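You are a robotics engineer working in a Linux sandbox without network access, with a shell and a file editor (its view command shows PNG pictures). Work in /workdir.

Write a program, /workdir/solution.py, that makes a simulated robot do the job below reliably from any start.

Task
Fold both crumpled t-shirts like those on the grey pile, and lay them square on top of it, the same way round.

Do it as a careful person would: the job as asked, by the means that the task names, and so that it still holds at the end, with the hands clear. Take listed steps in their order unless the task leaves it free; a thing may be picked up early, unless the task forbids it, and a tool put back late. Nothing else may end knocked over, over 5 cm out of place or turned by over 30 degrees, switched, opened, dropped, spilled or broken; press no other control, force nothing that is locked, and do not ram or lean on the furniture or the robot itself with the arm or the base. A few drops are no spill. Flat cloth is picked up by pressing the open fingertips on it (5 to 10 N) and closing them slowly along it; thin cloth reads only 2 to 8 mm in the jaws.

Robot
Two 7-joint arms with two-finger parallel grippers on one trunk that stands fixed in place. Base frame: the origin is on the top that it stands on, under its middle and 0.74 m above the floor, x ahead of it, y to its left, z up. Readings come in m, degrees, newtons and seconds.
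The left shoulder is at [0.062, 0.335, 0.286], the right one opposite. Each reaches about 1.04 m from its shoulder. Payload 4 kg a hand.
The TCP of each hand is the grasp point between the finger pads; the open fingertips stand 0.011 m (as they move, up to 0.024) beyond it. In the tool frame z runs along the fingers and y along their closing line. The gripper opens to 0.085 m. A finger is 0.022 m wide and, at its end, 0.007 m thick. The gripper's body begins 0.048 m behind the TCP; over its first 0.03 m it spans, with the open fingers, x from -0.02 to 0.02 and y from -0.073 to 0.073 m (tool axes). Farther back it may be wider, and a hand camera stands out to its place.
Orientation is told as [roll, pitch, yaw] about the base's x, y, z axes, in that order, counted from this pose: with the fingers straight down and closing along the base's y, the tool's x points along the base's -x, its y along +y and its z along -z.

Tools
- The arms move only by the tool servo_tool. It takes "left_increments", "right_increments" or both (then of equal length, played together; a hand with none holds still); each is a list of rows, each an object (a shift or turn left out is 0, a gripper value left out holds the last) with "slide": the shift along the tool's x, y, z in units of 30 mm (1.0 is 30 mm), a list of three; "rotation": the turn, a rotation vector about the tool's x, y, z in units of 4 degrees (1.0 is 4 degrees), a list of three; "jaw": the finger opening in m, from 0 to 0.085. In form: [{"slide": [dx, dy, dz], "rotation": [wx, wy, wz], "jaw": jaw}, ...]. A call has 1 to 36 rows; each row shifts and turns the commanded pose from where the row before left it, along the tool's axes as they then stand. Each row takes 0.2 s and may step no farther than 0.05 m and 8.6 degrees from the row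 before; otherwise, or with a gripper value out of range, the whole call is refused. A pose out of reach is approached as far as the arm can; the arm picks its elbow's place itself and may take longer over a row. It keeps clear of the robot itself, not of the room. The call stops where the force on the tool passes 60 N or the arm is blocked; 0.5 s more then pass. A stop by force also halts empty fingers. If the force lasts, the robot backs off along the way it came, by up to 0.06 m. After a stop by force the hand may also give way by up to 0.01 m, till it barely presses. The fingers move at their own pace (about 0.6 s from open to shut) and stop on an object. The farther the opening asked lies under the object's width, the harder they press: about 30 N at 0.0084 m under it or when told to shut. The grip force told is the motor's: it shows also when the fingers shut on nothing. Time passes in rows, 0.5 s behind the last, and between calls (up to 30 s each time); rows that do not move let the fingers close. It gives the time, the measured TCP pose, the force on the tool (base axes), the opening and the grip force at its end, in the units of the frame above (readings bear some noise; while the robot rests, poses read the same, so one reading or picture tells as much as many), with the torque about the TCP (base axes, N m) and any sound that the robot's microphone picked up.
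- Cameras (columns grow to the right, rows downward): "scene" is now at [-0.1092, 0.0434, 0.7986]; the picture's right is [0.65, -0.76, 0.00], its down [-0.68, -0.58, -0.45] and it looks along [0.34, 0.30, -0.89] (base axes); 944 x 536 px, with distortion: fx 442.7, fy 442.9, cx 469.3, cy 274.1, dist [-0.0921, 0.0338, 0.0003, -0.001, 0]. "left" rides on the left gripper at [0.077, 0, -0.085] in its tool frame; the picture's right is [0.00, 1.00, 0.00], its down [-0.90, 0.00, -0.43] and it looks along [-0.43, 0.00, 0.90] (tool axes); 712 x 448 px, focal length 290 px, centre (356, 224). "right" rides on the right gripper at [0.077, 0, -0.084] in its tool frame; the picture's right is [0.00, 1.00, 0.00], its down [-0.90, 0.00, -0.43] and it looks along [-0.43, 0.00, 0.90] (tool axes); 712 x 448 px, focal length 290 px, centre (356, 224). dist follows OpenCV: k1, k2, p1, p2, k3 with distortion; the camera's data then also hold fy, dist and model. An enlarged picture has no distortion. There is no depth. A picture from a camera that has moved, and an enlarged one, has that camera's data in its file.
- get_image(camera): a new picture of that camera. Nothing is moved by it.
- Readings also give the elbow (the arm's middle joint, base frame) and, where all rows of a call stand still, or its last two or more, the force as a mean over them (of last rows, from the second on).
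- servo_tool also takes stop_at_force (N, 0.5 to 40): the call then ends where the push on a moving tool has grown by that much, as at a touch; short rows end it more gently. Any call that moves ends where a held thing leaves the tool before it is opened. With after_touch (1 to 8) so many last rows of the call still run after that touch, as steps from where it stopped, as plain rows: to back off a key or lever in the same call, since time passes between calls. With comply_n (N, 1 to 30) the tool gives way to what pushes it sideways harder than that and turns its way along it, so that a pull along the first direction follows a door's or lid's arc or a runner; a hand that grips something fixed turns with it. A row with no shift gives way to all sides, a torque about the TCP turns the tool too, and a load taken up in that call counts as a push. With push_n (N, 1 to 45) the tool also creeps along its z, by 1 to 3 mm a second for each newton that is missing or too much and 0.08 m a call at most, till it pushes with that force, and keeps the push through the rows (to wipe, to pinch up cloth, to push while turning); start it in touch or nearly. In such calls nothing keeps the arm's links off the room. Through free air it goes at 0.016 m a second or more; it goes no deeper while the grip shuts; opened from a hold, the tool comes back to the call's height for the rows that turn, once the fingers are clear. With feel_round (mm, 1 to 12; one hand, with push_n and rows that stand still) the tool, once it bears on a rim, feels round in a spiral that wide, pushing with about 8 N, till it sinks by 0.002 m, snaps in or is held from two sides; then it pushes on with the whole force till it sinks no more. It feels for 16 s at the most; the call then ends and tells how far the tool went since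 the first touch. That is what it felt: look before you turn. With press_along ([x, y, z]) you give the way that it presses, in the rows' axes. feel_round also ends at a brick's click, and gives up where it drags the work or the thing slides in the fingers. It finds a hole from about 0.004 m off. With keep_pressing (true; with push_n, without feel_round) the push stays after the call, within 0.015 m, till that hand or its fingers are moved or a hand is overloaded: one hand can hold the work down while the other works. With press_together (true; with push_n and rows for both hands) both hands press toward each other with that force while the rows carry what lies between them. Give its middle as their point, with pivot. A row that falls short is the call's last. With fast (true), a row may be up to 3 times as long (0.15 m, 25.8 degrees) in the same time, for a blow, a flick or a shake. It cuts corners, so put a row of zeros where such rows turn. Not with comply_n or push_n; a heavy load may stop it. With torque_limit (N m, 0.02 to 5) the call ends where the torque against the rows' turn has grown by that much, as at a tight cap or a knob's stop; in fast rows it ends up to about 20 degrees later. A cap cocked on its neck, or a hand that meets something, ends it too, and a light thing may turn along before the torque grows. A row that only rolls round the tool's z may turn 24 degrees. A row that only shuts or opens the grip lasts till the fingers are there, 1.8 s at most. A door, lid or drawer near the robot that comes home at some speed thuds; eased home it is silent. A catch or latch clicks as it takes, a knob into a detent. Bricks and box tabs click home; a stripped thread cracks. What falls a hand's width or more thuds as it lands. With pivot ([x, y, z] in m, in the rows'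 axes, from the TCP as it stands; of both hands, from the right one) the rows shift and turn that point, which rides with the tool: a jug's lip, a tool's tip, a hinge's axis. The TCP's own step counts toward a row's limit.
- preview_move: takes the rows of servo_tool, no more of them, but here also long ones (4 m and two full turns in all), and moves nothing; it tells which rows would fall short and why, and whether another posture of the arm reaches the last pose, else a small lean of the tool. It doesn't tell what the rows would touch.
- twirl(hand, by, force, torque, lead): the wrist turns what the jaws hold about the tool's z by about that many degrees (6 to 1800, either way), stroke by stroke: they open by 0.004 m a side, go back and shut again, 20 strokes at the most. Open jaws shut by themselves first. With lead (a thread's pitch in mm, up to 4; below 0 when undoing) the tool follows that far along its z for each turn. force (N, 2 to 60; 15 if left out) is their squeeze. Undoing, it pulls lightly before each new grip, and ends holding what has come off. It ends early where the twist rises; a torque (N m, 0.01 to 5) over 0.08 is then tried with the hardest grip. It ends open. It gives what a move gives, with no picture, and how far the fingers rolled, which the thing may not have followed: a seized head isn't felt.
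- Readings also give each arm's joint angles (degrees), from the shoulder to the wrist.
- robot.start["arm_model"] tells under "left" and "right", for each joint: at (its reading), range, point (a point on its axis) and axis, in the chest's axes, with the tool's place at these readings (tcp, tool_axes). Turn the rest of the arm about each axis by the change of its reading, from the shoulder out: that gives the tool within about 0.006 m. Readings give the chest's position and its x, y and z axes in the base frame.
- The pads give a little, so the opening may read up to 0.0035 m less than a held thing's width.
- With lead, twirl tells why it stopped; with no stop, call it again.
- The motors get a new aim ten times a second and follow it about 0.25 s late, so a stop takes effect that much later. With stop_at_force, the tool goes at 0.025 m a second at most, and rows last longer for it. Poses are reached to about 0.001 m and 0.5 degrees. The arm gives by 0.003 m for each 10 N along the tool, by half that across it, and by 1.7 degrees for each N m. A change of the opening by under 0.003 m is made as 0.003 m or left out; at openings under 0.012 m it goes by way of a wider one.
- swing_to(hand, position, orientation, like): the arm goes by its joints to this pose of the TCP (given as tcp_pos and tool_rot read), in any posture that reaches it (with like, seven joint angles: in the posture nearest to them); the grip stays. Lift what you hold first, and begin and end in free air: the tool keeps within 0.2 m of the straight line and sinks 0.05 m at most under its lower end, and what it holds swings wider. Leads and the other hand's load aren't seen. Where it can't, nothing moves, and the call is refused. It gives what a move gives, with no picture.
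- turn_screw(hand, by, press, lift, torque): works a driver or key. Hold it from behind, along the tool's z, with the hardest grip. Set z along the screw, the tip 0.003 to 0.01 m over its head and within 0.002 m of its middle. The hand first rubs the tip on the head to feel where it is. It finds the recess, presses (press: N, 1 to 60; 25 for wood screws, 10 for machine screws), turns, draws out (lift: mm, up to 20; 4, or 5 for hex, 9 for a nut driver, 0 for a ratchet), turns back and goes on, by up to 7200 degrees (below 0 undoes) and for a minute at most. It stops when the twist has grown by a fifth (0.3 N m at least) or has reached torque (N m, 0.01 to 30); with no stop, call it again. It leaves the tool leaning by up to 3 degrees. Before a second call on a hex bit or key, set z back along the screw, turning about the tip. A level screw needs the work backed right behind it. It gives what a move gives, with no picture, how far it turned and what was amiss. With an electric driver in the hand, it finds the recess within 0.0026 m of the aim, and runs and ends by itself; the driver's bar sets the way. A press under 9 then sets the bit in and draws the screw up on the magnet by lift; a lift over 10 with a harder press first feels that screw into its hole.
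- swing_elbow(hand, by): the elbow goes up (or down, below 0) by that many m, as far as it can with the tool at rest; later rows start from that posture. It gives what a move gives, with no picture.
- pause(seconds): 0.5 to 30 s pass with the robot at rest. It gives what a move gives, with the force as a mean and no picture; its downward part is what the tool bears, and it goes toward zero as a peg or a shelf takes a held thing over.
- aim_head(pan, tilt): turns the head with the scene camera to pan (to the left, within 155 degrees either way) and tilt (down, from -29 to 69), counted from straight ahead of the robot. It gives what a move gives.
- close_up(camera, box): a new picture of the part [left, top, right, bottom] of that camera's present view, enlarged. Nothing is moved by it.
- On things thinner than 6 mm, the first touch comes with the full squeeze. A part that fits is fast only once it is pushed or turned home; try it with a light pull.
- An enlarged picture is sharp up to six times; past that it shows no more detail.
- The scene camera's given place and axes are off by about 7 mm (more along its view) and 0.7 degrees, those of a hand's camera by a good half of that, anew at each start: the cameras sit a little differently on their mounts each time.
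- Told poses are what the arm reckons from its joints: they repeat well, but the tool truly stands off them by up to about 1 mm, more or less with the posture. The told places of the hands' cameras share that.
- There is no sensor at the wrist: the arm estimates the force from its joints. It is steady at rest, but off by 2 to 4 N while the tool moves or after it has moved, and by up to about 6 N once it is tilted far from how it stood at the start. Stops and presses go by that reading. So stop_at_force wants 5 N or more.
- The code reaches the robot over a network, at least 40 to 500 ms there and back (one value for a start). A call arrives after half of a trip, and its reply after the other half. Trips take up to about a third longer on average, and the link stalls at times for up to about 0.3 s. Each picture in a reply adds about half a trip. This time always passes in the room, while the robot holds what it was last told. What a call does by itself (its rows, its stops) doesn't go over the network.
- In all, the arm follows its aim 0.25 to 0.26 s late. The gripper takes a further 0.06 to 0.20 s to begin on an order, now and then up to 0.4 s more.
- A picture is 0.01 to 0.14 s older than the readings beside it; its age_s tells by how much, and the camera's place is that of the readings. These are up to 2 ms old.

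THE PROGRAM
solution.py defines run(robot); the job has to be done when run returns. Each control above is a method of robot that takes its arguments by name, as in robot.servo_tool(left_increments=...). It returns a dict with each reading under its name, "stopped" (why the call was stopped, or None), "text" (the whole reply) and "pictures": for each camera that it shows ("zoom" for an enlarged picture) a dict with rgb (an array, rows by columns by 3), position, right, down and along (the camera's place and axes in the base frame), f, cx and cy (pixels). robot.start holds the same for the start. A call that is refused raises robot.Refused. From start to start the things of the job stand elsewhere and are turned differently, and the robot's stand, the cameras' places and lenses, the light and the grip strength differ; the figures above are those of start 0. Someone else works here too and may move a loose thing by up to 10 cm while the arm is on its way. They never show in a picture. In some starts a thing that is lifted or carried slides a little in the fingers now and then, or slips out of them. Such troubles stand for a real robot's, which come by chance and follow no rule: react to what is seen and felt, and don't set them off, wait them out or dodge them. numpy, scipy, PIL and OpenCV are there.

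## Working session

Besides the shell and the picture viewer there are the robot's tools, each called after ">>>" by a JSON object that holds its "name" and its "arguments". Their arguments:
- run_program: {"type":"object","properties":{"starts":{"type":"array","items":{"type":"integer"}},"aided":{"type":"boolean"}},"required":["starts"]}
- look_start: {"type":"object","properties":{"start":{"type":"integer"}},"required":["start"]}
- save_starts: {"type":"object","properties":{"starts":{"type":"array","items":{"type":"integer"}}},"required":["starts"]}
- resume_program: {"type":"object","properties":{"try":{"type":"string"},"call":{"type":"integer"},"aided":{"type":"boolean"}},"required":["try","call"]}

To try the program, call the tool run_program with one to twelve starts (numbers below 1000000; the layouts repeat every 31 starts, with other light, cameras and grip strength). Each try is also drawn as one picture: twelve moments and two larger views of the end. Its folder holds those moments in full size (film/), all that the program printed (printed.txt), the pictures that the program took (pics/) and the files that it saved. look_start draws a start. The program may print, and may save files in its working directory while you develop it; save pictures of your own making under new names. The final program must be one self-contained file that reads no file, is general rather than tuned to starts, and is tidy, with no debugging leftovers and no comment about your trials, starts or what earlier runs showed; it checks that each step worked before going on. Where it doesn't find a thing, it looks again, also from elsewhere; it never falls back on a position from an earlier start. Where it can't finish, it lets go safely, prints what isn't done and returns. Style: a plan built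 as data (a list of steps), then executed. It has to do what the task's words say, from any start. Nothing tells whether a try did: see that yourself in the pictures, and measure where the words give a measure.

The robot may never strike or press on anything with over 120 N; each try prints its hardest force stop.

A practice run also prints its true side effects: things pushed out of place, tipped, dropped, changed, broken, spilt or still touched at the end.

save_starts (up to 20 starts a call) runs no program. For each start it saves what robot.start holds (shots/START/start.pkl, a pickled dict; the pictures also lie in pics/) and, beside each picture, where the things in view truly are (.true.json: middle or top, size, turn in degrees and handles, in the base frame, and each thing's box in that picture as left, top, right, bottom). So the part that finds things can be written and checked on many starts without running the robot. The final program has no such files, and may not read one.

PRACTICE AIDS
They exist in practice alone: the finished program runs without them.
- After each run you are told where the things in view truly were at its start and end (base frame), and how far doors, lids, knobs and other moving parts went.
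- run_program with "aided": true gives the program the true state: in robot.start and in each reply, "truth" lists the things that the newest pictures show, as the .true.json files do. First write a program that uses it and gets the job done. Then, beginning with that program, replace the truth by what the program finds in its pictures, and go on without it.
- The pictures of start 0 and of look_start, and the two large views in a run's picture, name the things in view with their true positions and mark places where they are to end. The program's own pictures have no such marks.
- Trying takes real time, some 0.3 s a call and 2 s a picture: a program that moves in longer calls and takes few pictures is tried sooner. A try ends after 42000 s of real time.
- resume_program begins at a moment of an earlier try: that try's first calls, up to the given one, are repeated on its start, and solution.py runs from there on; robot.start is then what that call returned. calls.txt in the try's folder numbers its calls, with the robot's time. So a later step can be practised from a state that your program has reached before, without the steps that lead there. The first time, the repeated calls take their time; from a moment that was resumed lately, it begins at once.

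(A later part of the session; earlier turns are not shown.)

```bash
cd /workdir; cat src/00_head.py src/10_arms.py src/30_moves.py
```

```text
"""Folds two crumpled t-shirts and lays them on the grey pile, the same way round as those in it.

Each shirt is hung up and trailed out till it lies flat and face up. Both hands then fold its sides under, lift it
across its middle and lay it, doubled, on the pile. A pile that only one hand can reach is slid nearer for that,
and back to its place afterwards. The steps are listed in make_plan.

Lengths are in m and angles in degrees, in the robot's base frame. A hand's place is that of its fingertips.
"""
import itertools
from dataclasses import dataclass, field, replace

import cv2
import numpy as np
from scipy import ndimage
from scipy.spatial import cKDTree
from scipy.spatial.transform import Rotation

HANDS = ("left", "right")
UP = np.array([0.0, 0.0, 1.0])


class Setback(Exception):
    """A step did not work out; the things have to be looked at again."""


def other(hand):
    return HANDS[1 - HANDS.index(hand)]


def norm(v):
    return np.linalg.norm(v, axis=-1)


def unit(v):
    return np.asarray(v, float) / (norm(v)[..., None] + 1e-12)


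def heading(degrees):
    return np.stack([np.cos(np.radians(degrees)), np.sin(np.radians(degrees))], -1)


def bearing(v):
    v = np.asarray(v)
    return np.degrees(np.arctan2(v[..., 1], v[..., 0]))


def wrap(degrees, period=360.0):
    return (degrees + period / 2) % period - period / 2


def left_of(v):
    return np.stack([-v[..., 1], v[..., 0]], -1)


def at(xy, z):
    return np.array([xy[0], xy[1], z])


def excess(x):
    return np.maximum(x, 0.0)


def grid(low, high, step):
    return np.stack(np.meshgrid(*map(np.arange, low, high, (step, step))), -1).reshape(-1, 2)


def first(item):
    return item[0]


# ------------------------------------------------------------------ arm geometry

FINGERS_DOWN = np.diag([-1.0, 1.0, -1.0])
SHOULDER = {"left": np.array([0.06, 0.33, 0.286]), "right": np.array([0.06, -0.33, 0.286])}
UPPER_ARM, FOREARM, WRIST_TO_TIP = 0.421, 0.314, 0.333
TCP_TO_TIP = 0.0235  # with the fingers nearly shut

# Balls that wrap the hand (tool axes, from the fingertips), the arm and the head's post.
HAND_BALLS = np.array([[0, 0, -0.015, 0.022], [0, -0.035, -0.08, 0.036], [0, 0.035, -0.08, 0.036],
                       [0.077, 0, -0.11, 0.022], [0, 0, -0.12, 0.045], [0.02, 0, -0.19, 0.063],
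                       [0, 0, -0.265, 0.05], [0, 0, -0.333, 0.055]])
CAMERA, WRIST, ELBOW = 3, 7, 11
ARM_RADII = np.r_[HAND_BALLS[:, 3], 0.05, 0.05, 0.055, 0.075, 0.055, 0.05, 0.05, 0.07, 0.05, 0.05]
POST_BALLS = np.array([[0, 0, 0.03, 0.048], [0.03, 0, 0.1, 0.045], [-0.03, 0, 0.1, 0.05]]
                      + [[0.005 - 0.2 * z, 0, z, 0.035] for z in np.arange(0.17, 0.8, 0.07)]
                      + [[-0.12, 0, 0.82, 0.08]])
STAND_BALLS = np.array([[*SHOULDER[hand][:2], z, 0.05] for hand in HANDS for z in (0.02, 0.085, 0.15, 0.215, 0.28)])


def tool_axes(closing, lean):
    """Tool axes for a closing line's bearing and the wrist's lean (a level vector, degrees)."""
    lean = np.asarray(lean, float)
    line = heading(np.broadcast_to(closing, lean.shape[:-1]))
    upright = np.zeros(lean.shape[:-1] + (3, 3))
    upright[..., :2, 0], upright[..., :2, 1], upright[..., 2, 2] = left_of(line), line, -1
    turn = np.concatenate([left_of(lean), np.zeros_like(lean[..., :1])], -1).reshape(-1, 3)
    return Rotation.from_rotvec(turn, degrees=True).as_matrix().reshape(upright.shape) @ upright


def posture(hand, tip, axes):
    """Elbow-up joint angles, the wrist's distance from the shoulder and the arm's balls."""
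    shoulder = SHOULDER[hand]
    wrist = tip - WRIST_TO_TIP * axes[..., 2]
    span = wrist - shoulder
    reach, out = norm(span), unit(span * [1, 1, 0])
    bend = np.arccos(np.clip((reach ** 2 - UPPER_ARM ** 2 - FOREARM ** 2)
                             / (2 * UPPER_ARM * FOREARM), -0.99, 0.99))
    pitch = (np.arctan2(norm(span[..., :2]), span[..., 2])
             - np.arctan2(FOREARM * np.sin(bend), UPPER_ARM + FOREARM * np.cos(bend)))

    def pitched(angle):
        return out * np.sin(angle)[..., None] + UP * np.cos(angle)[..., None]

    elbow = shoulder + UPPER_ARM * pitched(pitch)
    forearm = np.stack([pitched(pitch + bend + np.pi / 2), np.cross(UP, out), pitched(pitch + bend)], -2)
    m = forearm @ (axes * [-1, -1, 1])
    twist = np.arctan2(m[..., 1, 2], m[..., 0, 2])
    roll = np.arctan2(m[..., 1, 0] - m[..., 0, 1], m[..., 0, 0] + m[..., 1, 1]) - twist
    sign = 1 if hand == "left" else -1
    joints = np.degrees(np.stack([-sign * np.arctan2(out[..., 1], out[..., 0]), pitch, 0 * pitch, bend,
                                  sign * twist, np.arccos(np.clip(m[..., 2, 2], -1, 1)), sign * roll], -1))
    links = ([wrist + (elbow - wrist) * t for t in (0.25, 0.5, 0.75, 1)]
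             + [elbow + (shoulder - elbow) * t for t in (0.25, 0.5, 0.75, 1)]
             + [0 * elbow + at(shoulder, z) for z in (0.16, 0.05)])
    balls = np.concatenate([tip[..., None, :] + HAND_BALLS[:, :3] @ np.swapaxes(axes, -1, -2),
                            np.stack(links, -2)], -2)
    return wrap(joints), reach, balls


def parked_pose(hand):
    """A pose out of the way, ahead of the shoulder."""
    return at(SHOULDER[hand][:2] + (0.44, 0), 0.3), tool_axes(-90, np.zeros(2))


def parked_balls(hand):
    return np.c_[posture(hand, *parked_pose(hand))[2], ARM_RADII]


def gaps(balls, radii, others, other_radii):
    """For each ball, its clearance from the nearest of the others."""
    square = ((balls ** 2).sum(-1)[..., :, None] + (others ** 2).sum(-1)[..., None, :]
              - 2 * balls @ np.swapaxes(others, -1, -2))
    return (np.sqrt(excess(square)) - other_radii).min(-1) - radii


@dataclass
class Room:
    """What the arms keep clear of: walls as (outward normal, offset), and balls."""
    walls: list = field(default_factory=list)
    balls: np.ndarray = field(default_factory=lambda: np.zeros((0, 4)))

    def plus(self, balls):
        return Room(self.walls, np.vstack([self.balls, balls]))


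def strain(hand, tip, axes, room):
    """How near a pose comes to the arm's limits (0 at ease, 1 at the limit), with its posture."""
    joints, reach, balls = posture(hand, tip, axes)
    fixed = np.vstack([POST_BALLS, STAND_BALLS, room.balls])
    limits = np.stack([(reach - 0.69) / 0.038, (0.285 - reach) / 0.03, (np.abs(joints[..., 0]) - 150) / 20,
                       -joints[..., 1] / 22, (np.abs(joints[..., 4]) - 60) / 60, (joints[..., 5] - 104) / 12,
                       (0.24 - norm(balls[..., WRIST, :2] - SHOULDER[hand][:2])) / 0.07,
                       (0.07 - balls[..., CAMERA, 2]) / 0.025], -1)
    parts = [limits, (0.03 - gaps(balls[..., :13, :], ARM_RADII[:13], fixed[:, :3], fixed[:, 3])) / 0.03]
    parts += [(0.05 - (offset - balls[..., :13, :2] @ outward - ARM_RADII[:13])) / 0.04
              for outward, offset in room.walls]
    return excess(np.concatenate(parts, -1)), joints, balls


@dataclass
class Key:
    """A place that the fingertips pass on their way."""
    tip: np.ndarray
    closing: float             # bearing of the line along which the fingers close
    level: float = 0.0         # how much it matters that both fingertips are at one height
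    speed: float = 0.2         # of the move that leads here
    lean: np.ndarray = field(default_factory=lambda: np.zeros(2))
    firm: float = 0.0          # how much it matters that the lean stays as given
    arch: float = 0.0          # if given, by how much the hand is to lean away from the other

    @property
    def axes(self):
        return tool_axes(self.closing, self.lean)

    def moved(self, shift, **changes):
        return replace(self, tip=self.tip + shift, **changes)

    def for_open_fingers(self):
        """The key that brings the lowest corner of the wide open fingertips to this one's height."""
        return self.moved(np.abs(self.axes[2]) @ (0.011, 0.046, -0.0125) * UP)


@dataclass
class Fit:
    """Paths of the hands with their cost and their worst strain."""
    cost: float
    worst: float
    paths: dict

    @property
    def feasible(self):
        return self.worst <= 1


def with_midpoints(values, axis=0):
    values = np.moveaxis(np.asarray(values, float), axis, 0)
    dense = np.repeat(values, 2, 0)
    return np.moveaxis((dense[:-1] + dense[1:]) / 2, 0, axis)


def fit_leans(paths, room, rounds=12, guess=None):
    """Leans the hands along their paths so that the arms reach and stay apart; the guess is an earlier fit."""
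    hands = list(paths)
    if len(hands) == 1:
        room = room.plus(parked_balls(other(hands[0])))
    tips, closing, wanted, level, firm, arch = (
        np.array([[getattr(key, name) for key in paths[h]] for h in hands], float)
        for name in ("tip", "closing", "lean", "level", "firm", "arch"))
    steps = norm(np.diff(tips, axis=1))[..., None]

    def residuals(leans):
        dense = with_midpoints(leans, 2)
        strains, arms, rolls = [], [], []
        for i, hand in enumerate(hands):
            axes = tool_axes(with_midpoints(closing[i]), dense[:, i])
            near, joints, balls = strain(hand, with_midpoints(tips[i]) + 0 * axes[..., 0], axes, room)
            strains += [near, excess(norm(dense[:, i]) - 50)[..., None] / 20]
            arms.append(balls)
            rolls.append(np.abs(np.unwrap(joints[0, :, 6], period=360)).max())
        if len(hands) == 2:
            strains.append(excess(0.033 - gaps(arms[0], ARM_RADII, arms[1], ARM_RADII)) / 0.027)
        strains = np.concatenate(strains, -1)
        parts = [strains, (leans - wanted) * (1 / 50 + firm[..., None] / 3),
                 (leans * heading(closing)).sum(-1) * level / 5, np.diff(leans, axis=2) / (3 + 200 * steps)]
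        parts.append(((leans * unit(tips - tips[::-1])[..., :2]).sum(-1) - arch) * (arch > 0) / 13)
        return np.hstack([p.reshape(len(leans), -1) for p in parts]), strains[0].max(), np.array(rolls)

    out = tips[..., :2] - np.array([SHOULDER[h][:2] for h in hands])[:, None]
    leans = wanted + unit(out) * (np.clip((0.45 - norm(out)) * 100, -30, 30) * (firm == 0))[..., None]
    if guess:
        leans = np.array([[key.lean for key in guess.paths[h]] for h in hands])
    probes = np.vstack([np.zeros(leans.size), 0.2 * np.eye(leans.size)]).reshape((-1,) + leans.shape)
    for _ in range(rounds):
        r = residuals(leans + probes)[0]
        step = -np.linalg.lstsq((r[1:] - r[0]).T / 0.2, r[0], rcond=None)[0].reshape(leans.shape)
        tries = np.array([leans + np.clip(step, -20, 20) * s for s in (0, 0.1, 0.4, 1)])
        costs = (residuals(tries)[0] ** 2).sum(1)
        leans = tries[costs.argmin()]
        if costs.min() > 0.98 * costs[0]:
            break
    r, worst, rolls = residuals(leans[None])
    rolled = excess(rolls - 130) / 38
    fitted = {h: [replace(key, lean=lean) for key, lean in zip(paths[h], leans[i])] for i, h in enumerate(hands)}
    worst = max(worst, rolled.max())
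    return Fit((r ** 2).sum() + (2 * rolled ** 2 + rolls / 1000 + 1000 * excess(rolled - 1)).sum()
               + 100 * excess(worst - 1) * (rounds > 0), worst, fitted)


def feasible_fits(ways, room, extra_cost=0.0):
    """Those ways (hand: keys) to make a move that the arms can follow, each hand its easier way round."""
    fits = []
    for paths in ways:
        flipped = [{hand: [replace(key, closing=key.closing + flip) for key in keys]
                    for (hand, keys), flip in zip(paths.items(), flips)}
                   for flips in itertools.product((0, 180), repeat=len(paths))]
        fit = None
        for rounds in (2, 10):
            option = min(flipped, key=lambda option: fit_leans(option, room, 0, fit).cost)
            fit = fit_leans(option, room, rounds, fit)
        if fit.feasible:
            fits.append(replace(fit, cost=fit.cost + extra_cost))
    return sorted(fits, key=lambda fit: fit.cost)


def easiest(options, room, count=40):
    """The feasible fits of the cheapest options (cost, ways), the easiest first."""
    fits = []
    for cost, ways in sorted(options, key=first)[:count]:
        if cost == np.inf or len(fits) >= 3 and cost > fits[0].cost:
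            break
        fits = sorted(fits + feasible_fits(ways, room, cost), key=lambda fit: fit.cost)
    return fits


# ------------------------------------------------------------------ moving

ROW_SECONDS, ROW_DEGREES, ROWS_PER_CALL = 0.2, 8.0, 36
THINNEST_GRIP, THICKEST_GRIP, LET_GO, WIDE_OPEN = 0.0007, 0.02, 0.026, 0.085


class Arms:
    """Moves the hands and keeps their commanded poses and the latest readings."""

    def __init__(self, robot):
        self.robot, self.walls = robot, []
        self.readings = dict(robot.start)
        self.aim = {hand: self.measured(hand) for hand in HANDS}

    def call(self, control, **arguments):
        try:
            reply = getattr(self.robot, control)(**arguments)
        except self.robot.Refused as refusal:
            raise Setback(f"the robot refused a move: {refusal}") from refusal
        self.readings.update(reply)
        return reply

    def measured(self, hand):
        axes = Rotation.from_euler("xyz", self.readings[hand + "_tool_rot"], degrees=True).as_matrix()
        axes = axes @ FINGERS_DOWN
        return self.readings[hand + "_tcp_pos"] + TCP_TO_TIP * axes[:, 2], axes

    def tip(self, hand):
        return self.aim[hand][0]

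    def opening(self, hand):
        return self.readings[hand + "_width"]

    def twist(self, hand):
        return abs(self.readings[hand + "_joint angles"][2])

    def holds(self, hand):
        return THINNEST_GRIP < self.opening(hand) < THICKEST_GRIP

    def key(self, hand):
        """The hand's commanded pose as a key."""
        tip, axes = self.aim[hand]
        lean = -unit(axes[:2, 2]) * np.degrees(np.arccos(min(-axes[2, 2], 1)))
        upright = tool_axes(90, lean).T @ axes
        return Key(tip, bearing(FINGERS_DOWN @ upright[:, 1]), lean=lean, firm=1)

    @staticmethod
    def rows(start, poses):
        """Rows of increments that lead from a pose through poses (fingertip, axes, opening or None)."""
        (tip, axes), rows = start, []
        for next_tip, next_axes, jaw in poses:
            shift = next_tip - tip - TCP_TO_TIP * (next_axes[:, 2] - axes[:, 2])
            turn = Rotation.from_matrix(axes.T @ next_axes).as_rotvec(degrees=True)
            rows.append({"slide": (axes.T @ shift / 0.03).tolist(), "rotation": (turn / 4).tolist()})
            if jaw is not None:
                rows[-1]["jaw"] = float(jaw)
            tip, axes = next_tip, next_axes
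        return rows

    def rows_before_twist(self, hand, poses):
        """An upper arm that leans back twists as the arm turns: after how many poses that matters for a wall."""
        tips, axes = (np.array([pose[i] for pose in [self.aim[hand]] + poses]) for i in (0, 1))
        joints, _, balls = posture(hand, tips, axes)
        near_wall = np.any([offset - balls[:, ELBOW, :2] @ outward < 0.2 for outward, offset in self.walls], 0)
        twisting = (np.abs(wrap(joints[:, 0] - joints[0, 0])) > 15) & (joints[:, 1] < 0)
        return min(np.flatnonzero(near_wall & twisting), default=np.inf)

    def play(self, poses, **options):
        """Plays one pose a row for each hand given; raises Setback where the arms fall short."""
        while any(poses.values()):
            safe = {hand: self.rows_before_twist(hand, poses[hand]) for hand in poses}
            count = min(ROWS_PER_CALL, *safe.values())
            part, poses = ({h: p[rows] for h, p in poses.items()} for rows in (slice(count), slice(count, None)))
            reply = self.call("servo_tool", **options,
                              **{h + "_increments": self.rows(self.aim[h], p) for h, p in part.items()})
            if reply["stopped"] or "out of reach" in reply["text"]:
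                self.aim.update({h: self.measured(h) for h in part})
                raise Setback(reply["stopped"] or "a pose was out of reach")
            self.aim.update({h: p[-1][:2] for h, p in part.items()})
            for hand in part:
                if safe[hand] == count:
                    self.untwist(hand, 10)

    def poses_along(self, paths):
        """Cuts the hands' paths of keys into poses a row apart."""
        poses = {hand: [(*self.aim[hand], None)] for hand in paths}
        for keys in zip(*paths.values()):
            legs, count = {}, 1
            for hand, key in zip(paths, keys):
                tip, axes, _ = poses[hand][-1]
                turn = Rotation.from_matrix(axes.T @ key.axes).as_rotvec()
                legs[hand] = tip, axes, key.tip - tip, turn
                length = norm(key.tip - tip) + TCP_TO_TIP * norm(turn)
                count = max(count, length / (key.speed * ROW_SECONDS), np.degrees(norm(turn)) / ROW_DEGREES)
            for hand, (tip, axes, shift, turn) in legs.items():
                poses[hand] += [(tip + shift * t, axes @ Rotation.from_rotvec(turn * t).as_matrix(), None)
                                for t in np.linspace(0, 1, int(np.ceil(count)) + 1)[1:]]
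        return {hand: p[1:] for hand, p in poses.items()}

    def follow(self, paths, **options):
        self.play(self.poses_along(paths), **options)

    def can_follow(self, paths):
        rows = {h + "_increments": self.rows(self.aim[h], [(k.tip, k.axes, None) for k in keys])
                for h, keys in paths.items()}
        return "fall short" not in self.call("preview_move", **rows)["text"]

    def swing(self, hand, tip, axes, share=1.0):
        """Takes a hand through free air to a pose, by that share into the elbow-up posture; tells if it got there."""
        joints = posture(hand, tip, axes)[0]
        joints += (1 - share) * wrap(self.readings[hand + "_joint angles"] - joints)
        orientation = Rotation.from_matrix(axes @ FINGERS_DOWN).as_euler("xyz", degrees=True)
        try:
            reply = self.call("swing_to", hand=hand, position=(tip - TCP_TO_TIP * axes[:, 2]).tolist(),
                              orientation=orientation.tolist(), like=joints.tolist())
        except Setback:
            return False
        arrived = not reply["stopped"] and norm(self.measured(hand)[0] - tip) < 0.004
        self.aim[hand] = (tip, axes) if arrived else self.measured(hand)
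        return arrived

    def untwist(self, hand, allowed=30):
        """Brings the elbow back up where the upper arm has twisted by more than is allowed, in stages if need be."""
        if self.twist(hand) > allowed and not self.swing(hand, *self.aim[hand]):
            for share in (1 / 3, 1 / 2, 1):
                self.swing(hand, *self.aim[hand], share)

    def set_jaws(self, hands, opening):
        if any(abs(self.opening(hand) - opening) > 0.003 for hand in hands):
            self.play({hand: [(*self.aim[hand], opening)] for hand in hands})

    def park(self, hand):
        """Takes a hand out of the way, after the other one where that blocks it."""
        def parked(hand):
            tip, axes = parked_pose(hand)
            return norm(self.tip(hand) - tip) < 0.005 or self.swing(hand, tip, axes)

        return parked(hand) or parked(other(hand)) and parked(hand)

    def go_to_start(self, fits, opening):
        """Takes the hands to the start of the first fit that the robot can follow; gives its paths."""
        for fit in fits[:4]:
            for hand in HANDS:
                self.park(hand)
            self.set_jaws(fit.paths, opening)
            starts = [(hand, keys[0].tip, keys[0].axes) for hand, keys in fit.paths.items()]
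            blocked = [start for start in starts if not self.swing(*start)]
            if all(self.swing(*start) for start in blocked) and self.can_follow(fit.paths):
                return fit.paths
        raise Setback("the arms find no way to make the move")

    def touch_down(self, hand, depth):
        """Lowers a hand till it meets something."""
        try:
            self.follow({hand: [self.key(hand).moved(-depth * UP, speed=0.012)]}, stop_at_force=5)
        except Setback:
            return
        raise Setback("the fingers met nothing")

    def pinch(self, keys, opening):
        """Presses the open fingertips on the cloth and closes them slowly along it; tells whether all hold it."""
        self.follow({hand: [key.moved(0.03 * UP)] for hand, key in keys.items()})
        rows = [(0.015, 1), (0.006, 1), (0, 1), (0.0002, 1), (0.0004, 0.75), (0.0006, 0.5), (0.0008, 0.3),
                (0.001, 0), (0.0012, 0), (0.0014, 0), (0.0016, 0), (0.004, 0), (0.012, 0), (0.025, 0)]
        self.play({hand: [(key.tip + UP * (rise + 0.011 * abs(key.axes[2, 0])), key.axes, opening * share)
                          for rise, share in rows] for hand, key in keys.items()})
        return all(self.holds(hand) for hand in keys)

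    def release(self, keys, cloth, sweep=0.012):
        """Opens the fingers a little and draws them along their closing line, away from the cloth's middle."""
        rows = [(0.0003, 0), (0.0006, 0), (0.001, 0), (0.0015, 0.3), (0.002, 0.6), (0.015, 1), (0.05, 1)]
        poses = {}
        for hand, key in keys.items():
            line = heading(key.closing)
            away = line * np.copysign(sweep, line @ (key.tip[:2] - cloth))
            poses[hand] = [(key.tip + at(away * share, rise), key.axes, LET_GO) for rise, share in rows]
        self.play(poses)


# ------------------------------------------------------------------ paths for the hands

PRESSED, HOVER, HAUL_HEIGHT, TRAIL_LENGTH = -0.0015, 0.16, 0.6, 0.5
PILE_TOP, FOLDED_THICKNESS, FLAT_HEIGHT = 0.04, 0.025, 0.005
HUB = np.array([0.38, 0.0])
HEM_BITE, HEM_INSET = 0.013, 0.026


def with_hover(keys):
    """Adds the places in free air from which a path begins and at which it ends."""
    before, after = (key.moved(HOVER * UP, level=0, firm=0, speed=0.2) for key in (keys[0], keys[-1]))
    return [before] + keys + [after]


def clear_of_arms(point):
    """The point, moved outward as far as two hands need to pass the nearer arm's stand."""
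    base = min((SHOULDER[hand][:2] for hand in HANDS), key=lambda base: norm(point - base))
    return base + unit(point - base) * max(norm(point - base), 0.22)


def pair_ways(grips, closings, stages):
    """Ways for two hands to take cloth at two points and carry it through stages.

    A stage is (middle of the grips, how far they have turned or None for a turn at ease, height, speed).
    """
    middle, half, line = np.mean(grips, 0), norm(grips[1] - grips[0]) / 2, bearing(grips[1] - grips[0])
    for hands, at_ease in ((("right", "left"), 90), (("left", "right"), -90)):
        between = (wrap(line - at_ease) + wrap(line + stages[-1][1] - at_ease)) / 4
        poses = [np.array([*place, at_ease + (between if turn is None else wrap(line + turn - at_ease)), z, speed])
                 for place, turn, z, speed in [(middle, 0, PRESSED, 0.2)] + stages]
        if max(abs(pose[2] - at_ease) for pose in poses) > 125:
            continue
        dense = poses[:1]
        for start, end in zip(poses, poses[1:]):
            count = int(abs(end[2] - start[2]) // 30) + 1
            dense += [np.r_[clear_of_arms(pose[:2]), pose[2:4], end[4]]
                      for pose in np.linspace(start, end, count + 1)[1:-1]] + [end]
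        yield {hand: with_hover([Key(at((x, y) + side * half * heading(turn), z), closing + turn - dense[0][2],
                                     1.0 if i == 0 else 0.3 * (z < 0.02), speed)
                                 for i, (x, y, turn, z, speed) in enumerate(dense)])
               for hand, side, closing in zip(hands, (-1, 1), closings)}


def lay_ways(held, grips, goal, descent, splay):
    """Lifts cloth by its edge (frame 'held') till it hangs free, and trails it out into 'goal'.

    The descent is rows of (distance before the end, height, speed); the closing lines point inward by the splay.
    """
    middle, top = np.mean(grips, 0), descent[0][1]
    stages = [(0.6 * middle + 0.4 * HUB, 0, 0.22, 0.25), (HUB, None, top, 0.25)]
    stages += [(goal.place(held.local(middle) + (before, 0)), goal.collar - held.collar, z, speed)
               for before, z, speed in descent]
    return pair_ways(grips, held.collar - splay * np.sign(held.local(grips)[:, 1]), stages)


def hem_ways(held, half, goal, splay=90):
    """Hangs a shirt by the corners of its hem and lays it flat."""
    descent = [(0.425, 0.478, 0.22), (0.425, 0.438, 0.04), (0.355, 0.378, 0.15), (0.107, 0.11, 0.22),
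               (0.027, 0.03, 0.15), (0, 0.008, 0.1)]
    return lay_ways(held, held.place(mirrored([(HEM_BITE, half - HEM_INSET)])), goal, descent, splay)


def hanging_length(grips):
    """How far a shirt can hang below two points on its shoulders or sleeves."""
    return np.interp(norm(grips[1] - grips[0]), (0.28, 0.39, 0.47), (0.39, 0.34, 0.29))


def ends_ways(held, grips, goal, spare):
    """Hangs a shirt by two ends and drags what hangs lowest out straight, the more gently the more room is spare."""
    length, before = hanging_length(grips), np.clip(spare + 0.04, 0, 0.1)
    landing = before + 1.3 * length - 0.11
    descent = [(landing + 0.05, length + 0.08, 0.22), (landing, length + 0.03, 0.1), (before, 0.11, 0.22),
               (0, 0.008, 0.15)]
    return [paths for splay in (0, 90) for paths in lay_ways(held, grips, goal, descent, splay)]


def tuck_ways(body, side, grips, goal, height=0.14):
    """Lifts a shirt along a fold line till its side hangs, lays it back over that side and draws it into 'goal'."""
    middle = body.local(grips.mean(0))
    stages = [(frame.place(middle - (0, side * inward)), frame.collar - body.collar, z, speed)
              for frame, inward, z, speed in (
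                  (body, 0.35 * height, 0.7 * height, 0.15), (body, height, height + 0.015, 0.15),
                  (body, 0.93 * height, 0.78 * height, 0.12), (body, 0.53 * height, 0.32 * height, 0.12),
                  (body, 0.03, 0.025, 0.1), (goal, 0.002, 0.013, 0.06))]
    return pair_ways(grips, [body.collar + 90] * 2, stages)


def stack_ways(body, pile, top, shy):
    """Lifts a tucked shirt across its middle and lays it, doubled, on the pile with the hem half under.

    In lifting, the hands lean farther apart, which arches the fold and keeps the hanging sides from spreading.
    Where room is short, they stay shy of the pile's collar end by that much.
    """
    waist = WAIST - 0.4 * (top - PILE_TOP)  # a shirt that drapes over another needs more length for the same outline
    grips, drop = body.place(mirrored([(waist, WAIST_SPREAD)])), LENGTH - waist - 0.02
    stages = [(grips.mean(0), 0, 0.12, 0.15), (grips.mean(0), 0, top + drop + 0.06, 0.2)]
    for before, z, speed in ((drop + 0.02, drop + 0.06, 0.15), (drop + 0.02, drop + 0.02, 0.025),
                             (drop - 0.02, drop - 0.035, 0.12), (0.06, 0.045, 0.12), (0, 0.02, 0.06)):
        along = before - FOLD_BEHIND_MIDDLE - shy * (0.4 + 0.6 * before / drop)
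        stages.append((pile.place((along, 0)), pile.collar - body.collar, top + z, speed))
    for paths in pair_ways(grips, [body.collar] * 2, stages):
        yield {hand: [key.moved(0.006 * (i > 1) * unit(key.tip - paths[other(hand)][i].tip), arch=22 + 7 * (i > 1))
                      for i, key in enumerate(keys)] for hand, keys in paths.items()}


def haul_route(hand, start, trail, berth):
    """Points from start to a trail's far end, as high as the arm is at ease, round the front of its stand."""
    base, end = SHOULDER[hand][:2], trail.place((TRAIL_LENGTH + 0.08, 0))
    arc = np.linspace(bearing(start - base), bearing(end - base), 5)
    corners = [start, *(base + berth * heading(arc[1:-1])), end] if np.ptp(arc) > 110 else [start, end]
    points = np.vstack([start] + [np.linspace(a, b, int(norm(b - a) // 0.16) + 2)[1:]
                                  for a, b in zip(corners, corners[1:])]) - base
    radii = np.maximum(norm(points), berth)
    return np.c_[base + unit(points) * radii[:, None],
                 np.interp(radii, (0.2, 0.31, 0.55, 0.8), (0.3, HAUL_HEIGHT, HAUL_HEIGHT, 0.38))]


def trail_keys(hand, start, route, trail):
    """From a key on, lifts cloth till it hangs free, lands its low end and trails the rest out."""
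    base = SHOULDER[hand][:2]
    tips = [at((start.tip + route[0]) / 2, max(0.25, start.tip[2])), *route, at(route[-1], min(0.52, route[-1, 2])),
            at(trail.place((0.1, 0)), 0.06), at(trail.origin, 0.012)]
    return [Key(tip, start.closing + 0.7 * (bearing(tip[:2] - base) - bearing(start.tip[:2] - base)),
                0.3 * (tip[2] < 0.02), 0.24) for tip in tips]


def haul_ways(hand, grip, closing, route, trail):
    start = Key(grip + PRESSED * UP, closing, 1.0)
    yield {hand: with_hover([start] + trail_keys(hand, start, route, trail))}


def tow_ways(start, end, top):
    """Rests the open fingertips on the pile and slides it along."""
    for hand in HANDS:
        out = (start + end) / 2 - SHOULDER[hand][:2]
        for lean in (-48, -42, -36, -30, -15, 0, 15, 30):
            keys = [Key(at(spot, top), bearing(out) - 90, speed=0.06, lean=lean * unit(out), firm=3)
                    for spot in (start, end)]
            yield {hand: with_hover(keys)}


def push_ways(start, end, inward, height, level):
    """Pushes the pile on its side with the open fingertips, the hand leaning away from it."""
    keys = [Key(at(spot, height), bearing(inward) + 90, level, 0.08, -30 * inward, 0.2)
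            for spot in (start - 0.05 * inward, *np.linspace(start, end, 3), end - 0.05 * inward)]
    return ({hand: with_hover(keys)} for hand in HANDS)
```

```bash
cd /workdir; cat src/50_job.py; for d in runs/048_* runs/047_*; do echo $d $(tail -1 $d/calls.txt | cut -c1-60) $(stat -c %y $d/calls.txt | cut -c12-19) $(ls -t --time-style=full-iso -l $d/pics | sed -n '2p;$p' | awk '{print substr($7,1,8)}'); done
```

```text
# ------------------------------------------------------------------ the job

SHIRT_NAMES = ("the first shirt", "the second shirt")
ROUNDED_EDGES = (0.007, 0.0035)  # how far the pile's ends and sides reach beyond what shows of its top
# For each kind of move: how wide the fingers take the cloth, and how far they draw aside in letting it go.
GRIPS = {"haul": (0.035, 0.012), "ends": (0.035, 0.012), "sleeves": (0.035, 0.012), "hem": (0.045, 0.035),
         "tuck": (0.03, 0.012), "stack": (0.055, 0.012)}
MOST_REFOLDS = 2
TROUBLES = (Setback, ValueError, IndexError, cv2.error)  # the latter come of a picture that makes no sense


class Spoilt(Setback):
    """A shirt no longer lies as the next step needs it, and has to be spread anew."""

    def __init__(self, shirt, flaw):
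        super().__init__(f"{shirt.name} {flaw}")
        self.shirt = shirt


class Job:
    """The steps of the job, each of which looks first and checks its result."""

    def __init__(self, robot):
        self.arms = Arms(robot)
        self.eyes = Eyes(self.arms)
        self.shirts, self.stacked, self.in_hand = [], [], None
        self.pile = self.pile_pose = self.pile_shape = None
        self.home = self.stacking_pose = self.work_poses = None

    # -------------------------------------------------------------- finding the things

    def survey(self):
        things = []
        for seen in self.eyes.look_round():
            things += seen
            coloured = [thing for thing in things if thing[0] is not None]
            shirts = coloured[:1] + [thing for thing in coloured if not same_colour(thing[0], coloured[0][0])][:1]
            piles = [thing for thing in things if thing[0] is None]
            if len(shirts) == 2 and piles:
                break
        else:
            raise Setback("the two shirts and the pile are not all to be seen")
        self.pile = Garment("the pile", None, piles[0][1], PILE_TOP)
        shirts.sort(key=lambda thing: norm(thing[1] - self.pile.middle))
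        self.shirts = [Garment(name, tint, middle, FLAT_HEIGHT) for name, (tint, middle, _) in zip(SHIRT_NAMES, shirts)]
        for shirt in self.shirts:
            self.eyes.sight(shirt)

    def calibrate(self):
        for hand in HANDS:
            self.eyes.calibrate(hand, min(self.shirts, key=lambda shirt: norm(shirt.middle - parked_pose(hand)[0][:2])))

    def measure_pile(self):
        print_frame, low, high = self.eyes.sight(self.pile, 0.45).packet()
        self.pile.pile_under_print = Frame((low + high) / 2, 0)
        length, width = (high - low) / 2 + ROUNDED_EDGES
        self.pile_shape = filled(mirrored([(-length, width), (length, width)]))
        self.pile_pose = self.home = print_frame.carrying(self.pile.pile_under_print)

    def choose_places(self):
        self.stacking_pose, self.work_poses = stacking_place(self.eyes.table, self.home, self.pile_shape,
                                                             PILE_TOP + FOLDED_THICKNESS)

    def find_pile(self):
        """Takes the pile's pose from the print of the shirt on its top; gives the sighting."""
        uppermost = ([self.pile] + self.stacked)[-1]
        sighting = self.eyes.sight(uppermost, 0.45)
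        self.pile_pose = sighting.packet()[0].carrying(uppermost.pile_under_print)
        return sighting

    @property
    def top(self):
        return PILE_TOP + FOLDED_THICKNESS * len(self.stacked)

    def within_pile(self, points):
        """How far points lie within the pile's edges."""
        return (self.pile_shape.max(0) - np.abs(self.pile_pose.local(points))).min(-1)

    def site(self, but, reserved=()):
        """The table with all that lies on it, but for one garment."""
        things = [(shirt.footprint, 0.07) for shirt in self.shirts if shirt is not but and shirt not in self.stacked]
        if but is not self.pile:
            things.append((self.pile_pose.place(self.pile_shape), self.top + 0.01))
        return Site(self.eyes.table, things, reserved)

    # -------------------------------------------------------------- handling cloth

    def carry(self, move, shirt, sighting, fits):
        """Pinches the shirt, takes it along the first of the fits that will do, and lets it go."""
        arms, (opening, sweep) = self.arms, GRIPS[move]
        opening += 0.01 * min(shirt.misses, 2)
        shirt.misses += 1
        paths = arms.go_to_start(fits, opening)
        seen_again = shirt.doubted_at is not None and norm(shirt.middle - shirt.doubted_at) < 0.005
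        if not (seen_again or all(self.eyes.still_there(hand, shirt, sighting) for hand in paths)):
            shirt.doubted_at = shirt.middle
            raise Setback(f"{shirt.name} seems to have been moved")
        self.in_hand = shirt
        if not arms.pinch({hand: keys[1] for hand, keys in paths.items()}, opening):
            raise Setback("the fingers did not catch the cloth")
        shirt.middle, shirt.let_go_at = np.mean([keys[i].tip[:2] for keys in paths.values() for i in (-2, -4)], 0), None
        self.put_down(move, {hand: keys[2:] for hand, keys in paths.items()}, sweep)

    def put_down(self, move, paths, sweep):
        """Takes the shirt in hand along the paths and lets go of it before their last key."""
        shirt = self.in_hand
        halt = {"haul": -4, "ends": -2, "sleeves": -2}.get(move, 0)
        self.arms.follow({hand: keys[:halt] for hand, keys in paths.items()})
        if move == "haul":
            self.arms.untwist(*paths)
        elif halt:
            self.draw_onto_table(shirt)
        self.arms.follow({hand: keys[halt:-1] for hand, keys in paths.items()})
        self.arms.release({hand: keys[-2] for hand, keys in paths.items()}, shirt.middle, sweep)
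        self.in_hand, shirt.misses, shirt.height = None, 0, FLAT_HEIGHT
        ends = np.array([keys[-2].tip[:2] for keys in paths.values()])
        shirt.let_go_at = ends if left_of(ends[-1] - ends[0]) @ (shirt.middle - ends[0]) > 0 else ends[::-1]
        shirt.moves.append(move)
        self.arms.follow({hand: keys[-1:] for hand, keys in paths.items()})

    def draw_onto_table(self, shirt):
        """Raises both hands till the shirt that they drag no longer hangs over the table's edge."""
        between = np.mean([self.arms.tip(hand)[:2] for hand in HANDS], 0)
        for _ in range(6):
            if not self.eyes.hangs_over_edge(shirt, Frame(between, bearing(shirt.middle - between))):
                return
            self.arms.follow({hand: [self.arms.key(hand).moved(0.028 * UP)] for hand in HANDS})

    def let_go(self):
        """Frees the hands wherever they are; a shirt that hangs from one is laid on the table first."""
        arms = self.arms
        holding = [hand for hand in HANDS if self.in_hand and arms.holds(hand) and arms.tip(hand)[2] > 0.06][:1]
        empty = [hand for hand in HANDS if hand not in holding]
        arms.set_jaws([hand for hand in empty if arms.opening(hand) < LET_GO], LET_GO)
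        arms.follow({hand: [arms.key(hand).moved(excess(HOVER - arms.tip(hand)[2]) * UP)] for hand in HANDS})
        for hand in empty:
            arms.park(hand)
        for hand in holding:
            site, start = self.site(self.in_hand), arms.key(hand)
            hauls = sorted(site.hauls(hand, start.tip[:2], trails_between_hands(site)), key=first)
            fits = [fit_leans({hand: with_hover([start] + trail_keys(hand, start, route, trail))[1:]}, site.room)
                    for _, route, trail in hauls[:10]]
            self.in_hand.middle = BETWEEN_HANDS
            self.put_down("haul", {hand: min(fits, key=lambda fit: fit.cost).paths[hand][1:]}, GRIPS["haul"][1])
        self.in_hand = None

    def haul_fits(self, sighting, tip, site, trails, height=0.0):
        """Ways to take a shirt by one point and trail it out along one of the trails."""
        closing = bearing(tip - sighting.middle)
        return easiest([(cost + twist / 45, haul_ways(hand, at(tip, height), closing + twist, route, trail))
                        for hand in HANDS for cost, route, trail in site.hauls(hand, tip, trails) for twist in (0, 90)],
                       Room(site.table.walls) if height else site.room, 60)

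    def hauls(self, shirt, sighting, tips, site, trails):
        """The fits for hauling a shirt: by each of its tips that lies beside the pile, then from the pile's top."""
        for tip in tips + [sighting.middle]:
            if self.within_pile(tip) < -0.035:
                yield self.haul_fits(sighting, tip, site, trails)
        cloth = sighting.inner_cloth()
        spot = cloth[norm(cloth - self.pile_pose.place((0.05, -0.045))).argmin()]
        if self.within_pile(spot) > 0.015:
            yield self.haul_fits(sighting, spot, site, trails, max(self.top - 0.005 * shirt.misses, PILE_TOP))

    def ends_fits(self, grips, site, facing=None):
        """Ways to hang a shirt by two points and trail it out; the side that looks toward 'facing' comes up."""
        held = Frame(grips.mean(0), wrap(bearing(grips[1] - grips[0]) + 90, 180) if facing is None else facing)
        length = hanging_length(grips)

        def ways(goal, spare):
            hem = Frame(goal.place((length - 0.015 - excess(-spare), 0)), goal.collar + 180)
            if (layings := ends_ways(held, grips, goal, spare)) and any(
                    ease(feasible_fits(hem_ways(hem, HALF_BODY, body), site.room)) < 20 for _, body in self.work_poses):
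                yield from layings

        return easiest([(cost + (goal.collar / 50) ** 2, ways(goal, spare))
                        for cost, goal, spare in unfolding_poses(site, length)], site.room, 80)

    def hem_fits(self, hem, site):
        """Ways to hang a shirt by its hem and lay it flat where it can be folded."""
        return easiest([(cost + abs(splay - 90) / 2, hem_ways(*hem, body, splay))
                        for cost, body in self.work_poses for splay in (90, 65, 115)], site.room)

    def make_best_move(self, shirt, sighting, moves):
        """Makes the first of the moves (name, fits) that the arms can make; a later one where that keeps failing."""
        possible = list(itertools.islice((move for move in moves if move[1]), 1 + shirt.misses // 2))
        if not possible:
            raise Setback(f"the arms find no way to take {shirt.name}")
        move, fits = possible[-1]
        self.carry(move, shirt, sighting, fits)

    # -------------------------------------------------------------- the steps for a shirt

    def make_room(self, index):
        """Takes the shirt that is still to come out of the room that this one and the pile will need."""
        reserved = [min(self.work_poses, key=first)[1].place(FLAT_SHIRT),
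                    BETWEEN_HANDS + grid((-0.2, -0.25), (0.2, 0.26), 0.05)]
        reserved += [Frame(spot, self.home.collar).place(self.pile_shape)
                     for spot in np.linspace(self.home.origin, self.stacking_pose.origin, 8)]
        for shirt in self.shirts[index + 1:]:
            for _ in range(4):
                sighting, site = self.eyes.sight(shirt), self.site(shirt, reserved)
                if site.taken.query(shirt.footprint)[0].min() > 0.02:
                    break
                hauls = self.hauls(shirt, sighting, sighting.tips(), site, trails_aside(site, shirt.middle))
                self.make_best_move(shirt, sighting, (("haul", fits) for fits in hauls))
            else:
                raise Setback(f"{shirt.name} is still in the way")

    def ready_to_fold(self, sighting, site):
        body = sighting.body()
        return (body is not None and all(sighting.is_open(body, side) for side in (-1, 1))
                and tucking_cost(body, site) < np.inf
                and stack_fits(body, self.stacking_pose, self.top, site.table, 0.012))

    def spreading_moves(self, shirt, sighting, site):
        """The moves that bring a shirt nearer to lying flat and face up, the most direct first.

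        Hauled by one end, a shirt shows another; laid out by two ends, it shows a third, and in the end both
        sleeves. Laid out by those, it shows its hem, and by the hem it lies flat. The sleeves also turn it over.
        """
        done = [None] + shirt.moves
        held = None if done[-1] in ("tuck", "stack") else shirt.let_go_at
        last = None if held is None else done[-1]
        if last == "hem" and sighting.fills(body := sighting.frame_from(held)) and done[-6:].count("sleeves") < 3:
            facing = body.collar + 180 * sighting.shows_print()
            for half_span in (0.2, 0.15, 0.11):
                yield "sleeves", self.ends_fits(sighting.sleeves(body, half_span), site, facing)
        hem = sighting.hem(held) if last in ("ends", "sleeves") else None
        if hem and site.table.margin(hem[0].place(mirrored([(0, hem[1])]))).min() > 0:
            yield "hem", self.hem_fits(hem, site)
        tips, may_repeat = sighting.tips(held), done[-3:] != ["ends"] * 3
        sleeve = sighting.loose_sleeve(held) if last in ("ends", "sleeves") and not hem else None
        if hem and may_repeat:
            for facing in (sighting.frame_from(held).collar, None):
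                yield "ends", self.ends_fits(sighting.tips_near(held), site, facing)
        elif sleeve is not None:
            far = max(sighting.tips_near(held), key=lambda end: norm(end - sleeve))
            if may_repeat and norm(far - sleeve) > 0.375:
                yield "ends", self.ends_fits(np.array([sleeve, far]), site)
            tips.insert(0, sleeve)
        elif done[-2:] != ["ends"] * 2:
            for grips in sighting.end_pairs(held):
                yield "ends", self.ends_fits(grips, site)
        if last == "haul" and norm(sighting.middle - BETWEEN_HANDS) > 0.35:
            tips.reverse()  # a shirt that was set aside comes back by the same end
        for fits in self.hauls(shirt, sighting, tips, site, trails_between_hands(site)):
            yield "haul", fits

    def spread(self, index):
        """Gets a shirt flat and face up between the hands."""
        shirt = self.shirts[index]
        shirt.tucked = []
        for _ in range(16):
            sighting, site = self.eyes.sight(shirt), self.site(shirt)
            if self.ready_to_fold(sighting, site):
                return
            self.make_best_move(shirt, sighting, self.spreading_moves(shirt, sighting, site))
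        raise Spoilt(shirt, "does not come to lie flat")

    def tuck_sides(self, index):
        """Folds both sides with their sleeves under, first the one farther from the table's edge."""
        shirt = self.shirts[index]
        while True:
            sighting, site = self.eyes.sight(shirt), self.site(shirt)
            body = sighting.body()
            if not (body and all(sighting.is_tucked(body, side) for side in shirt.tucked)):
                raise Spoilt(shirt, "has a side that does not lie as it should")
            if len(shirt.tucked) == 2:
                return
            side = -shirt.tucked[0] if shirt.tucked else inner_side(body, site.table)
            fits = tuck_fits(body, side, sighting.fold_grips(body, side), site)
            if not fits or shirt.misses > 2:
                raise Spoilt(shirt, "cannot be folded where it lies")
            self.carry("tuck", shirt, sighting, fits)
            shirt.tucked.append(side)

    def stack(self, index):
        """Doubles a tucked shirt onto the pile."""
        shirt = self.shirts[index]
        sighting = self.eyes.sight(shirt)
        body = sighting.body()
        if body is None or not all(sighting.is_tucked(body, side) for side in (-1, 1)):
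            raise Spoilt(shirt, "has come unfolded")
        self.find_pile()
        fits = stack_fits(sighting.strip(body), self.pile_pose, self.top, self.eyes.table)
        if not fits or shirt.misses > 2:
            raise Spoilt(shirt, "cannot be carried from where it lies")
        self.carry("stack", shirt, sighting, fits)

    def inspect(self, index):
        """Checks the shirt on top of the pile; one that is not neat is folded anew."""
        shirt, pile = self.shirts[index], self.pile_pose
        self.stacked = self.shirts[:index]
        shirt.middle, shirt.height = pile.origin, self.top + 0.015
        sighting = self.eyes.sight(shirt, 0.45)
        if flaw := sighting.flaw_on(pile, self.pile_shape, [below.tint for below in [self.pile] + self.stacked]):
            if shirt.moves.count("stack") <= MOST_REFOLDS or sighting.stripe() is None:
                raise Spoilt(shirt, flaw)
            print(f"Not done well: {shirt.name} {flaw}")
        print_frame = sighting.packet()[0]
        shirt.pile_under_print = Frame(print_frame.local(pile.origin), pile.collar - print_frame.collar)
        self.stacked.append(shirt)

    def take_off(self, index):
        """Takes a shirt that is to be folded anew off the pile, and checks the one that lay under it."""
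        shirt = self.shirts[index]
        if shirt.moves[-1:] == ["stack"]:
            sighting, site = self.eyes.sight(shirt), self.site(shirt)
            hauls = self.hauls(shirt, sighting, sighting.tips(), site, trails_between_hands(site))
            self.make_best_move(shirt, sighting, (("haul", fits) for fits in hauls))
            if index > 0:
                self.inspect(index - 1)

    # -------------------------------------------------------------- the steps for the pile

    def tow_pile(self, stop):
        """Slides the bare pile by its top, pressing firmly enough that the lower shirt comes along."""
        ahead = 0.03 * unit(stop - self.pile_pose.origin)
        ways = tow_ways(self.pile_pose.origin + ahead, stop + ahead, PILE_TOP)
        fits = feasible_fits(ways, self.site(self.pile).room)
        (hand, (_, start, end, above)), = self.arms.go_to_start(fits, 0.06).items()
        self.arms.follow({hand: [start.moved(0.025 * UP, speed=0.2)]})
        self.arms.touch_down(hand, 0.04)
        pressed = (self.arms.tip(hand)[2] - 0.008 - PILE_TOP) * UP
        self.arms.follow({hand: [start.moved(pressed)] * 3 + [end.moved(pressed)] * 2 + [above]})

    def push_pile(self, shift, height=0.001):
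        """Pushes the pile by the side of one grey shirt, as nearly by that shift as the fingers keep their hold."""
        square = Frame(np.zeros(2), self.home.collar)
        way = square.local(shift)
        axis = np.abs(way).argmax()
        way[1 - axis] = np.clip(way[1 - axis], -0.27 * abs(way[axis]), 0.27 * abs(way[axis]))
        inward = np.sign(way[axis]) * (square.along, square.across)[axis]
        start = self.pile_pose.origin - inward * (self.pile_shape[:, axis].max() - 0.004)
        options = [(8 / level + 10 / share, push_ways(start, start + share * square.place(way), inward, height, level))
                   for level in (1, 0.4, 0.15) for share in (1, 0.6)]
        paths = self.arms.go_to_start(easiest(options, self.site(self.pile).room), WIDE_OPEN)
        self.arms.follow({hand: [key.for_open_fingers() for key in keys[1:]] for hand, keys in paths.items()})

    def lag(self, sighting):
        """How far the lower grey shirt shows beside the upper one."""
        local = self.pile_pose.local(sighting.outline)
        return self.pile_pose.place(local.min(0) + local.max(0)) - self.pile_pose.origin

    def slide_pile(self, goal, within):
        """Brings the pile to a place; less exactly where it resists or the arms find no way to nudge it."""
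        sighting = self.find_pile()
        for attempt in range(8):
            lag, lenient = self.lag(sighting), self.pile.misses or attempt > 3
            lagging = not self.stacked and not lenient and norm(lag) > 0.022
            if not lagging and norm(self.pile_pose.origin - goal.origin) < (0.03 if lenient else within):
                self.pile.misses = 0
                return
            self.pile.misses += 1
            stop = next_stop(self.pile_pose, goal.origin, self.pile_shape, self.eyes.table, 0.25)
            if lagging:
                self.push_pile(lag, PILE_TOP - 0.014)
            elif self.stacked:
                self.push_pile(stop - self.pile_pose.origin)
            else:
                self.tow_pile(stop)
            sighting = self.find_pile()
            self.pile.misses = 0
        raise Setback("the pile does not slide to its place")

    def fetch_pile(self):
        """Brings the pile within reach of both hands; where someone else has moved it, its place has moved too."""
        left_at = self.pile_pose.origin
        self.find_pile()
        if not self.pile.misses and norm(self.pile_pose.origin - left_at) > 0.03:
            self.home = Frame(self.home.origin + self.pile_pose.origin - left_at, self.home.collar)
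        self.slide_pile(self.stacking_pose, 0.014)

    def return_pile(self):
        if self.home:
            self.slide_pile(self.home, 0.022)

    def withdraw(self):
        if not all([self.arms.park(hand) for hand in HANDS]):
            raise Setback("the hands are not clear")


@dataclass
class Step:
    title: str
    action: callable
    arguments: tuple = ()


def make_plan(job):
    plan = [Step("find the shirts and the pile", job.survey),
            Step("calibrate the hands' cameras", job.calibrate),
            Step("measure the pile", job.measure_pile),
            Step("choose where to fold", job.choose_places)]
    for index, name in enumerate(SHIRT_NAMES):
        plan += [Step(f"make room for {name}", job.make_room, (index,)),
                 Step(f"have {name} on the table", job.take_off, (index,)),
                 Step(f"spread {name}", job.spread, (index,)),
                 Step(f"fold the sides of {name} under", job.tuck_sides, (index,)),
                 Step(f"have the pile within reach for {name}", job.fetch_pile),
                 Step(f"lay {name} on the pile", job.stack, (index,)),
                 Step(f"check {name} on the pile", job.inspect, (index,))]
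    return plan + [Step("put the pile back in its place", job.return_pile),
                   Step("take the hands away", job.withdraw)]


def execute(plan, job, patience=14):
    """Runs the steps in turn, trying again after a setback; gives the steps that are left undone."""
    index, setbacks = 0, [0] * len(plan)
    while index < len(plan) and setbacks[index] < patience:
        step = plan[index]
        try:
            step.action(*step.arguments)
            index += 1
        except TROUBLES as setback:
            print(f"Setback in '{step.title}': {setback}")
            setbacks[index] += 2 if isinstance(setback, Spoilt) else 1
            if isinstance(setback, Spoilt) and setbacks[index] < patience:
                index = [step.arguments for step in plan].index((job.shirts.index(setback.shirt),))
            for _ in range(patience):
                try:
                    job.let_go()
                    break
                except TROUBLES as further:
                    print(f"Setback in letting go: {further}")
    return plan[index:]


def run(robot):
    job = Job(robot)
    plan = make_plan(job)
    for steps in (plan[:-2], plan[-2:-1], plan[-1:]):  # the last two are due whatever came before
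        for step in execute(steps, job):
            print(f"Not done: {step.title}")
runs/048_start434 514 1573.6 s swing_to 00:00:00 00:00:00 00:00:00
runs/048_start436 326 1033.6 s swing_to 00:00:00 00:00:00 00:00:00
runs/048_start441 502 1615.2 s swing_to 00:00:00 00:00:00 00:00:00
runs/048_start446 425 1260.3 s swing_to 00:00:00 00:00:00 00:00:00
runs/048_start448 376 1171.4 s swing_to 00:00:00 00:00:00 00:00:00
runs/048_start449 286 1003.1 s swing_to 00:00:00 00:00:00 00:00:00
runs/048_start451 520 1549.6 s swing_to 00:00:00 00:00:00 00:00:00
runs/048_start454 421 1265.8 s swing_to 00:00:00 00:00:00 00:00:00
runs/048_start455 388 1362.5 s swing_to 00:00:00 00:00:00 00:00:00
runs/048_start457 562 1778.2 s swing_to 00:00:00 00:00:00 00:00:00
runs/048_start458 404 1341.7 s swing_to 00:00:00 00:00:00 00:00:00
runs/048_start464 622 1910.8 s swing_to 00:00:00 00:00:00 00:00:00
runs/047_start310 1022 3069.8 s swing_to 00:00:00 00:00:00 00:00:00
runs/047_start311 375 1040.1 s swing_to 00:00:00 00:00:00 00:00:00
runs/047_start313 413 1153.0 s swing_to 00:00:00 00:00:00 00:00:00
runs/047_start318 557 1678.7 s swing_to 00:00:00 00:00:00 00:00:00
runs/047_start321 473 1408.9 s swing_to 00:00:00 00:00:00 00:00:00
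runs/047_start322 428 1257.4 s swing_to 00:00:00 00:00:00 00:00:00
runs/047_start323 468 1754.6 s swing_to 00:00:00 00:00:00 00:00:00
runs/047_start326 380 1084.2 s swing_to 00:00:00 00:00:00 00:00:00
runs/047_start329 405 1237.0 s swing_to 00:00:00 00:00:00 00:00:00
runs/047_start332 422 1361.8 s swing_to 00:00:00 00:00:00 00:00:00
runs/047_start335 382 1230.5 s swing_to 00:00:00 00:00:00 00:00:00
runs/047_start339 378 1257.6 s swing_to 00:00:00 00:00:00 00:00:00
```

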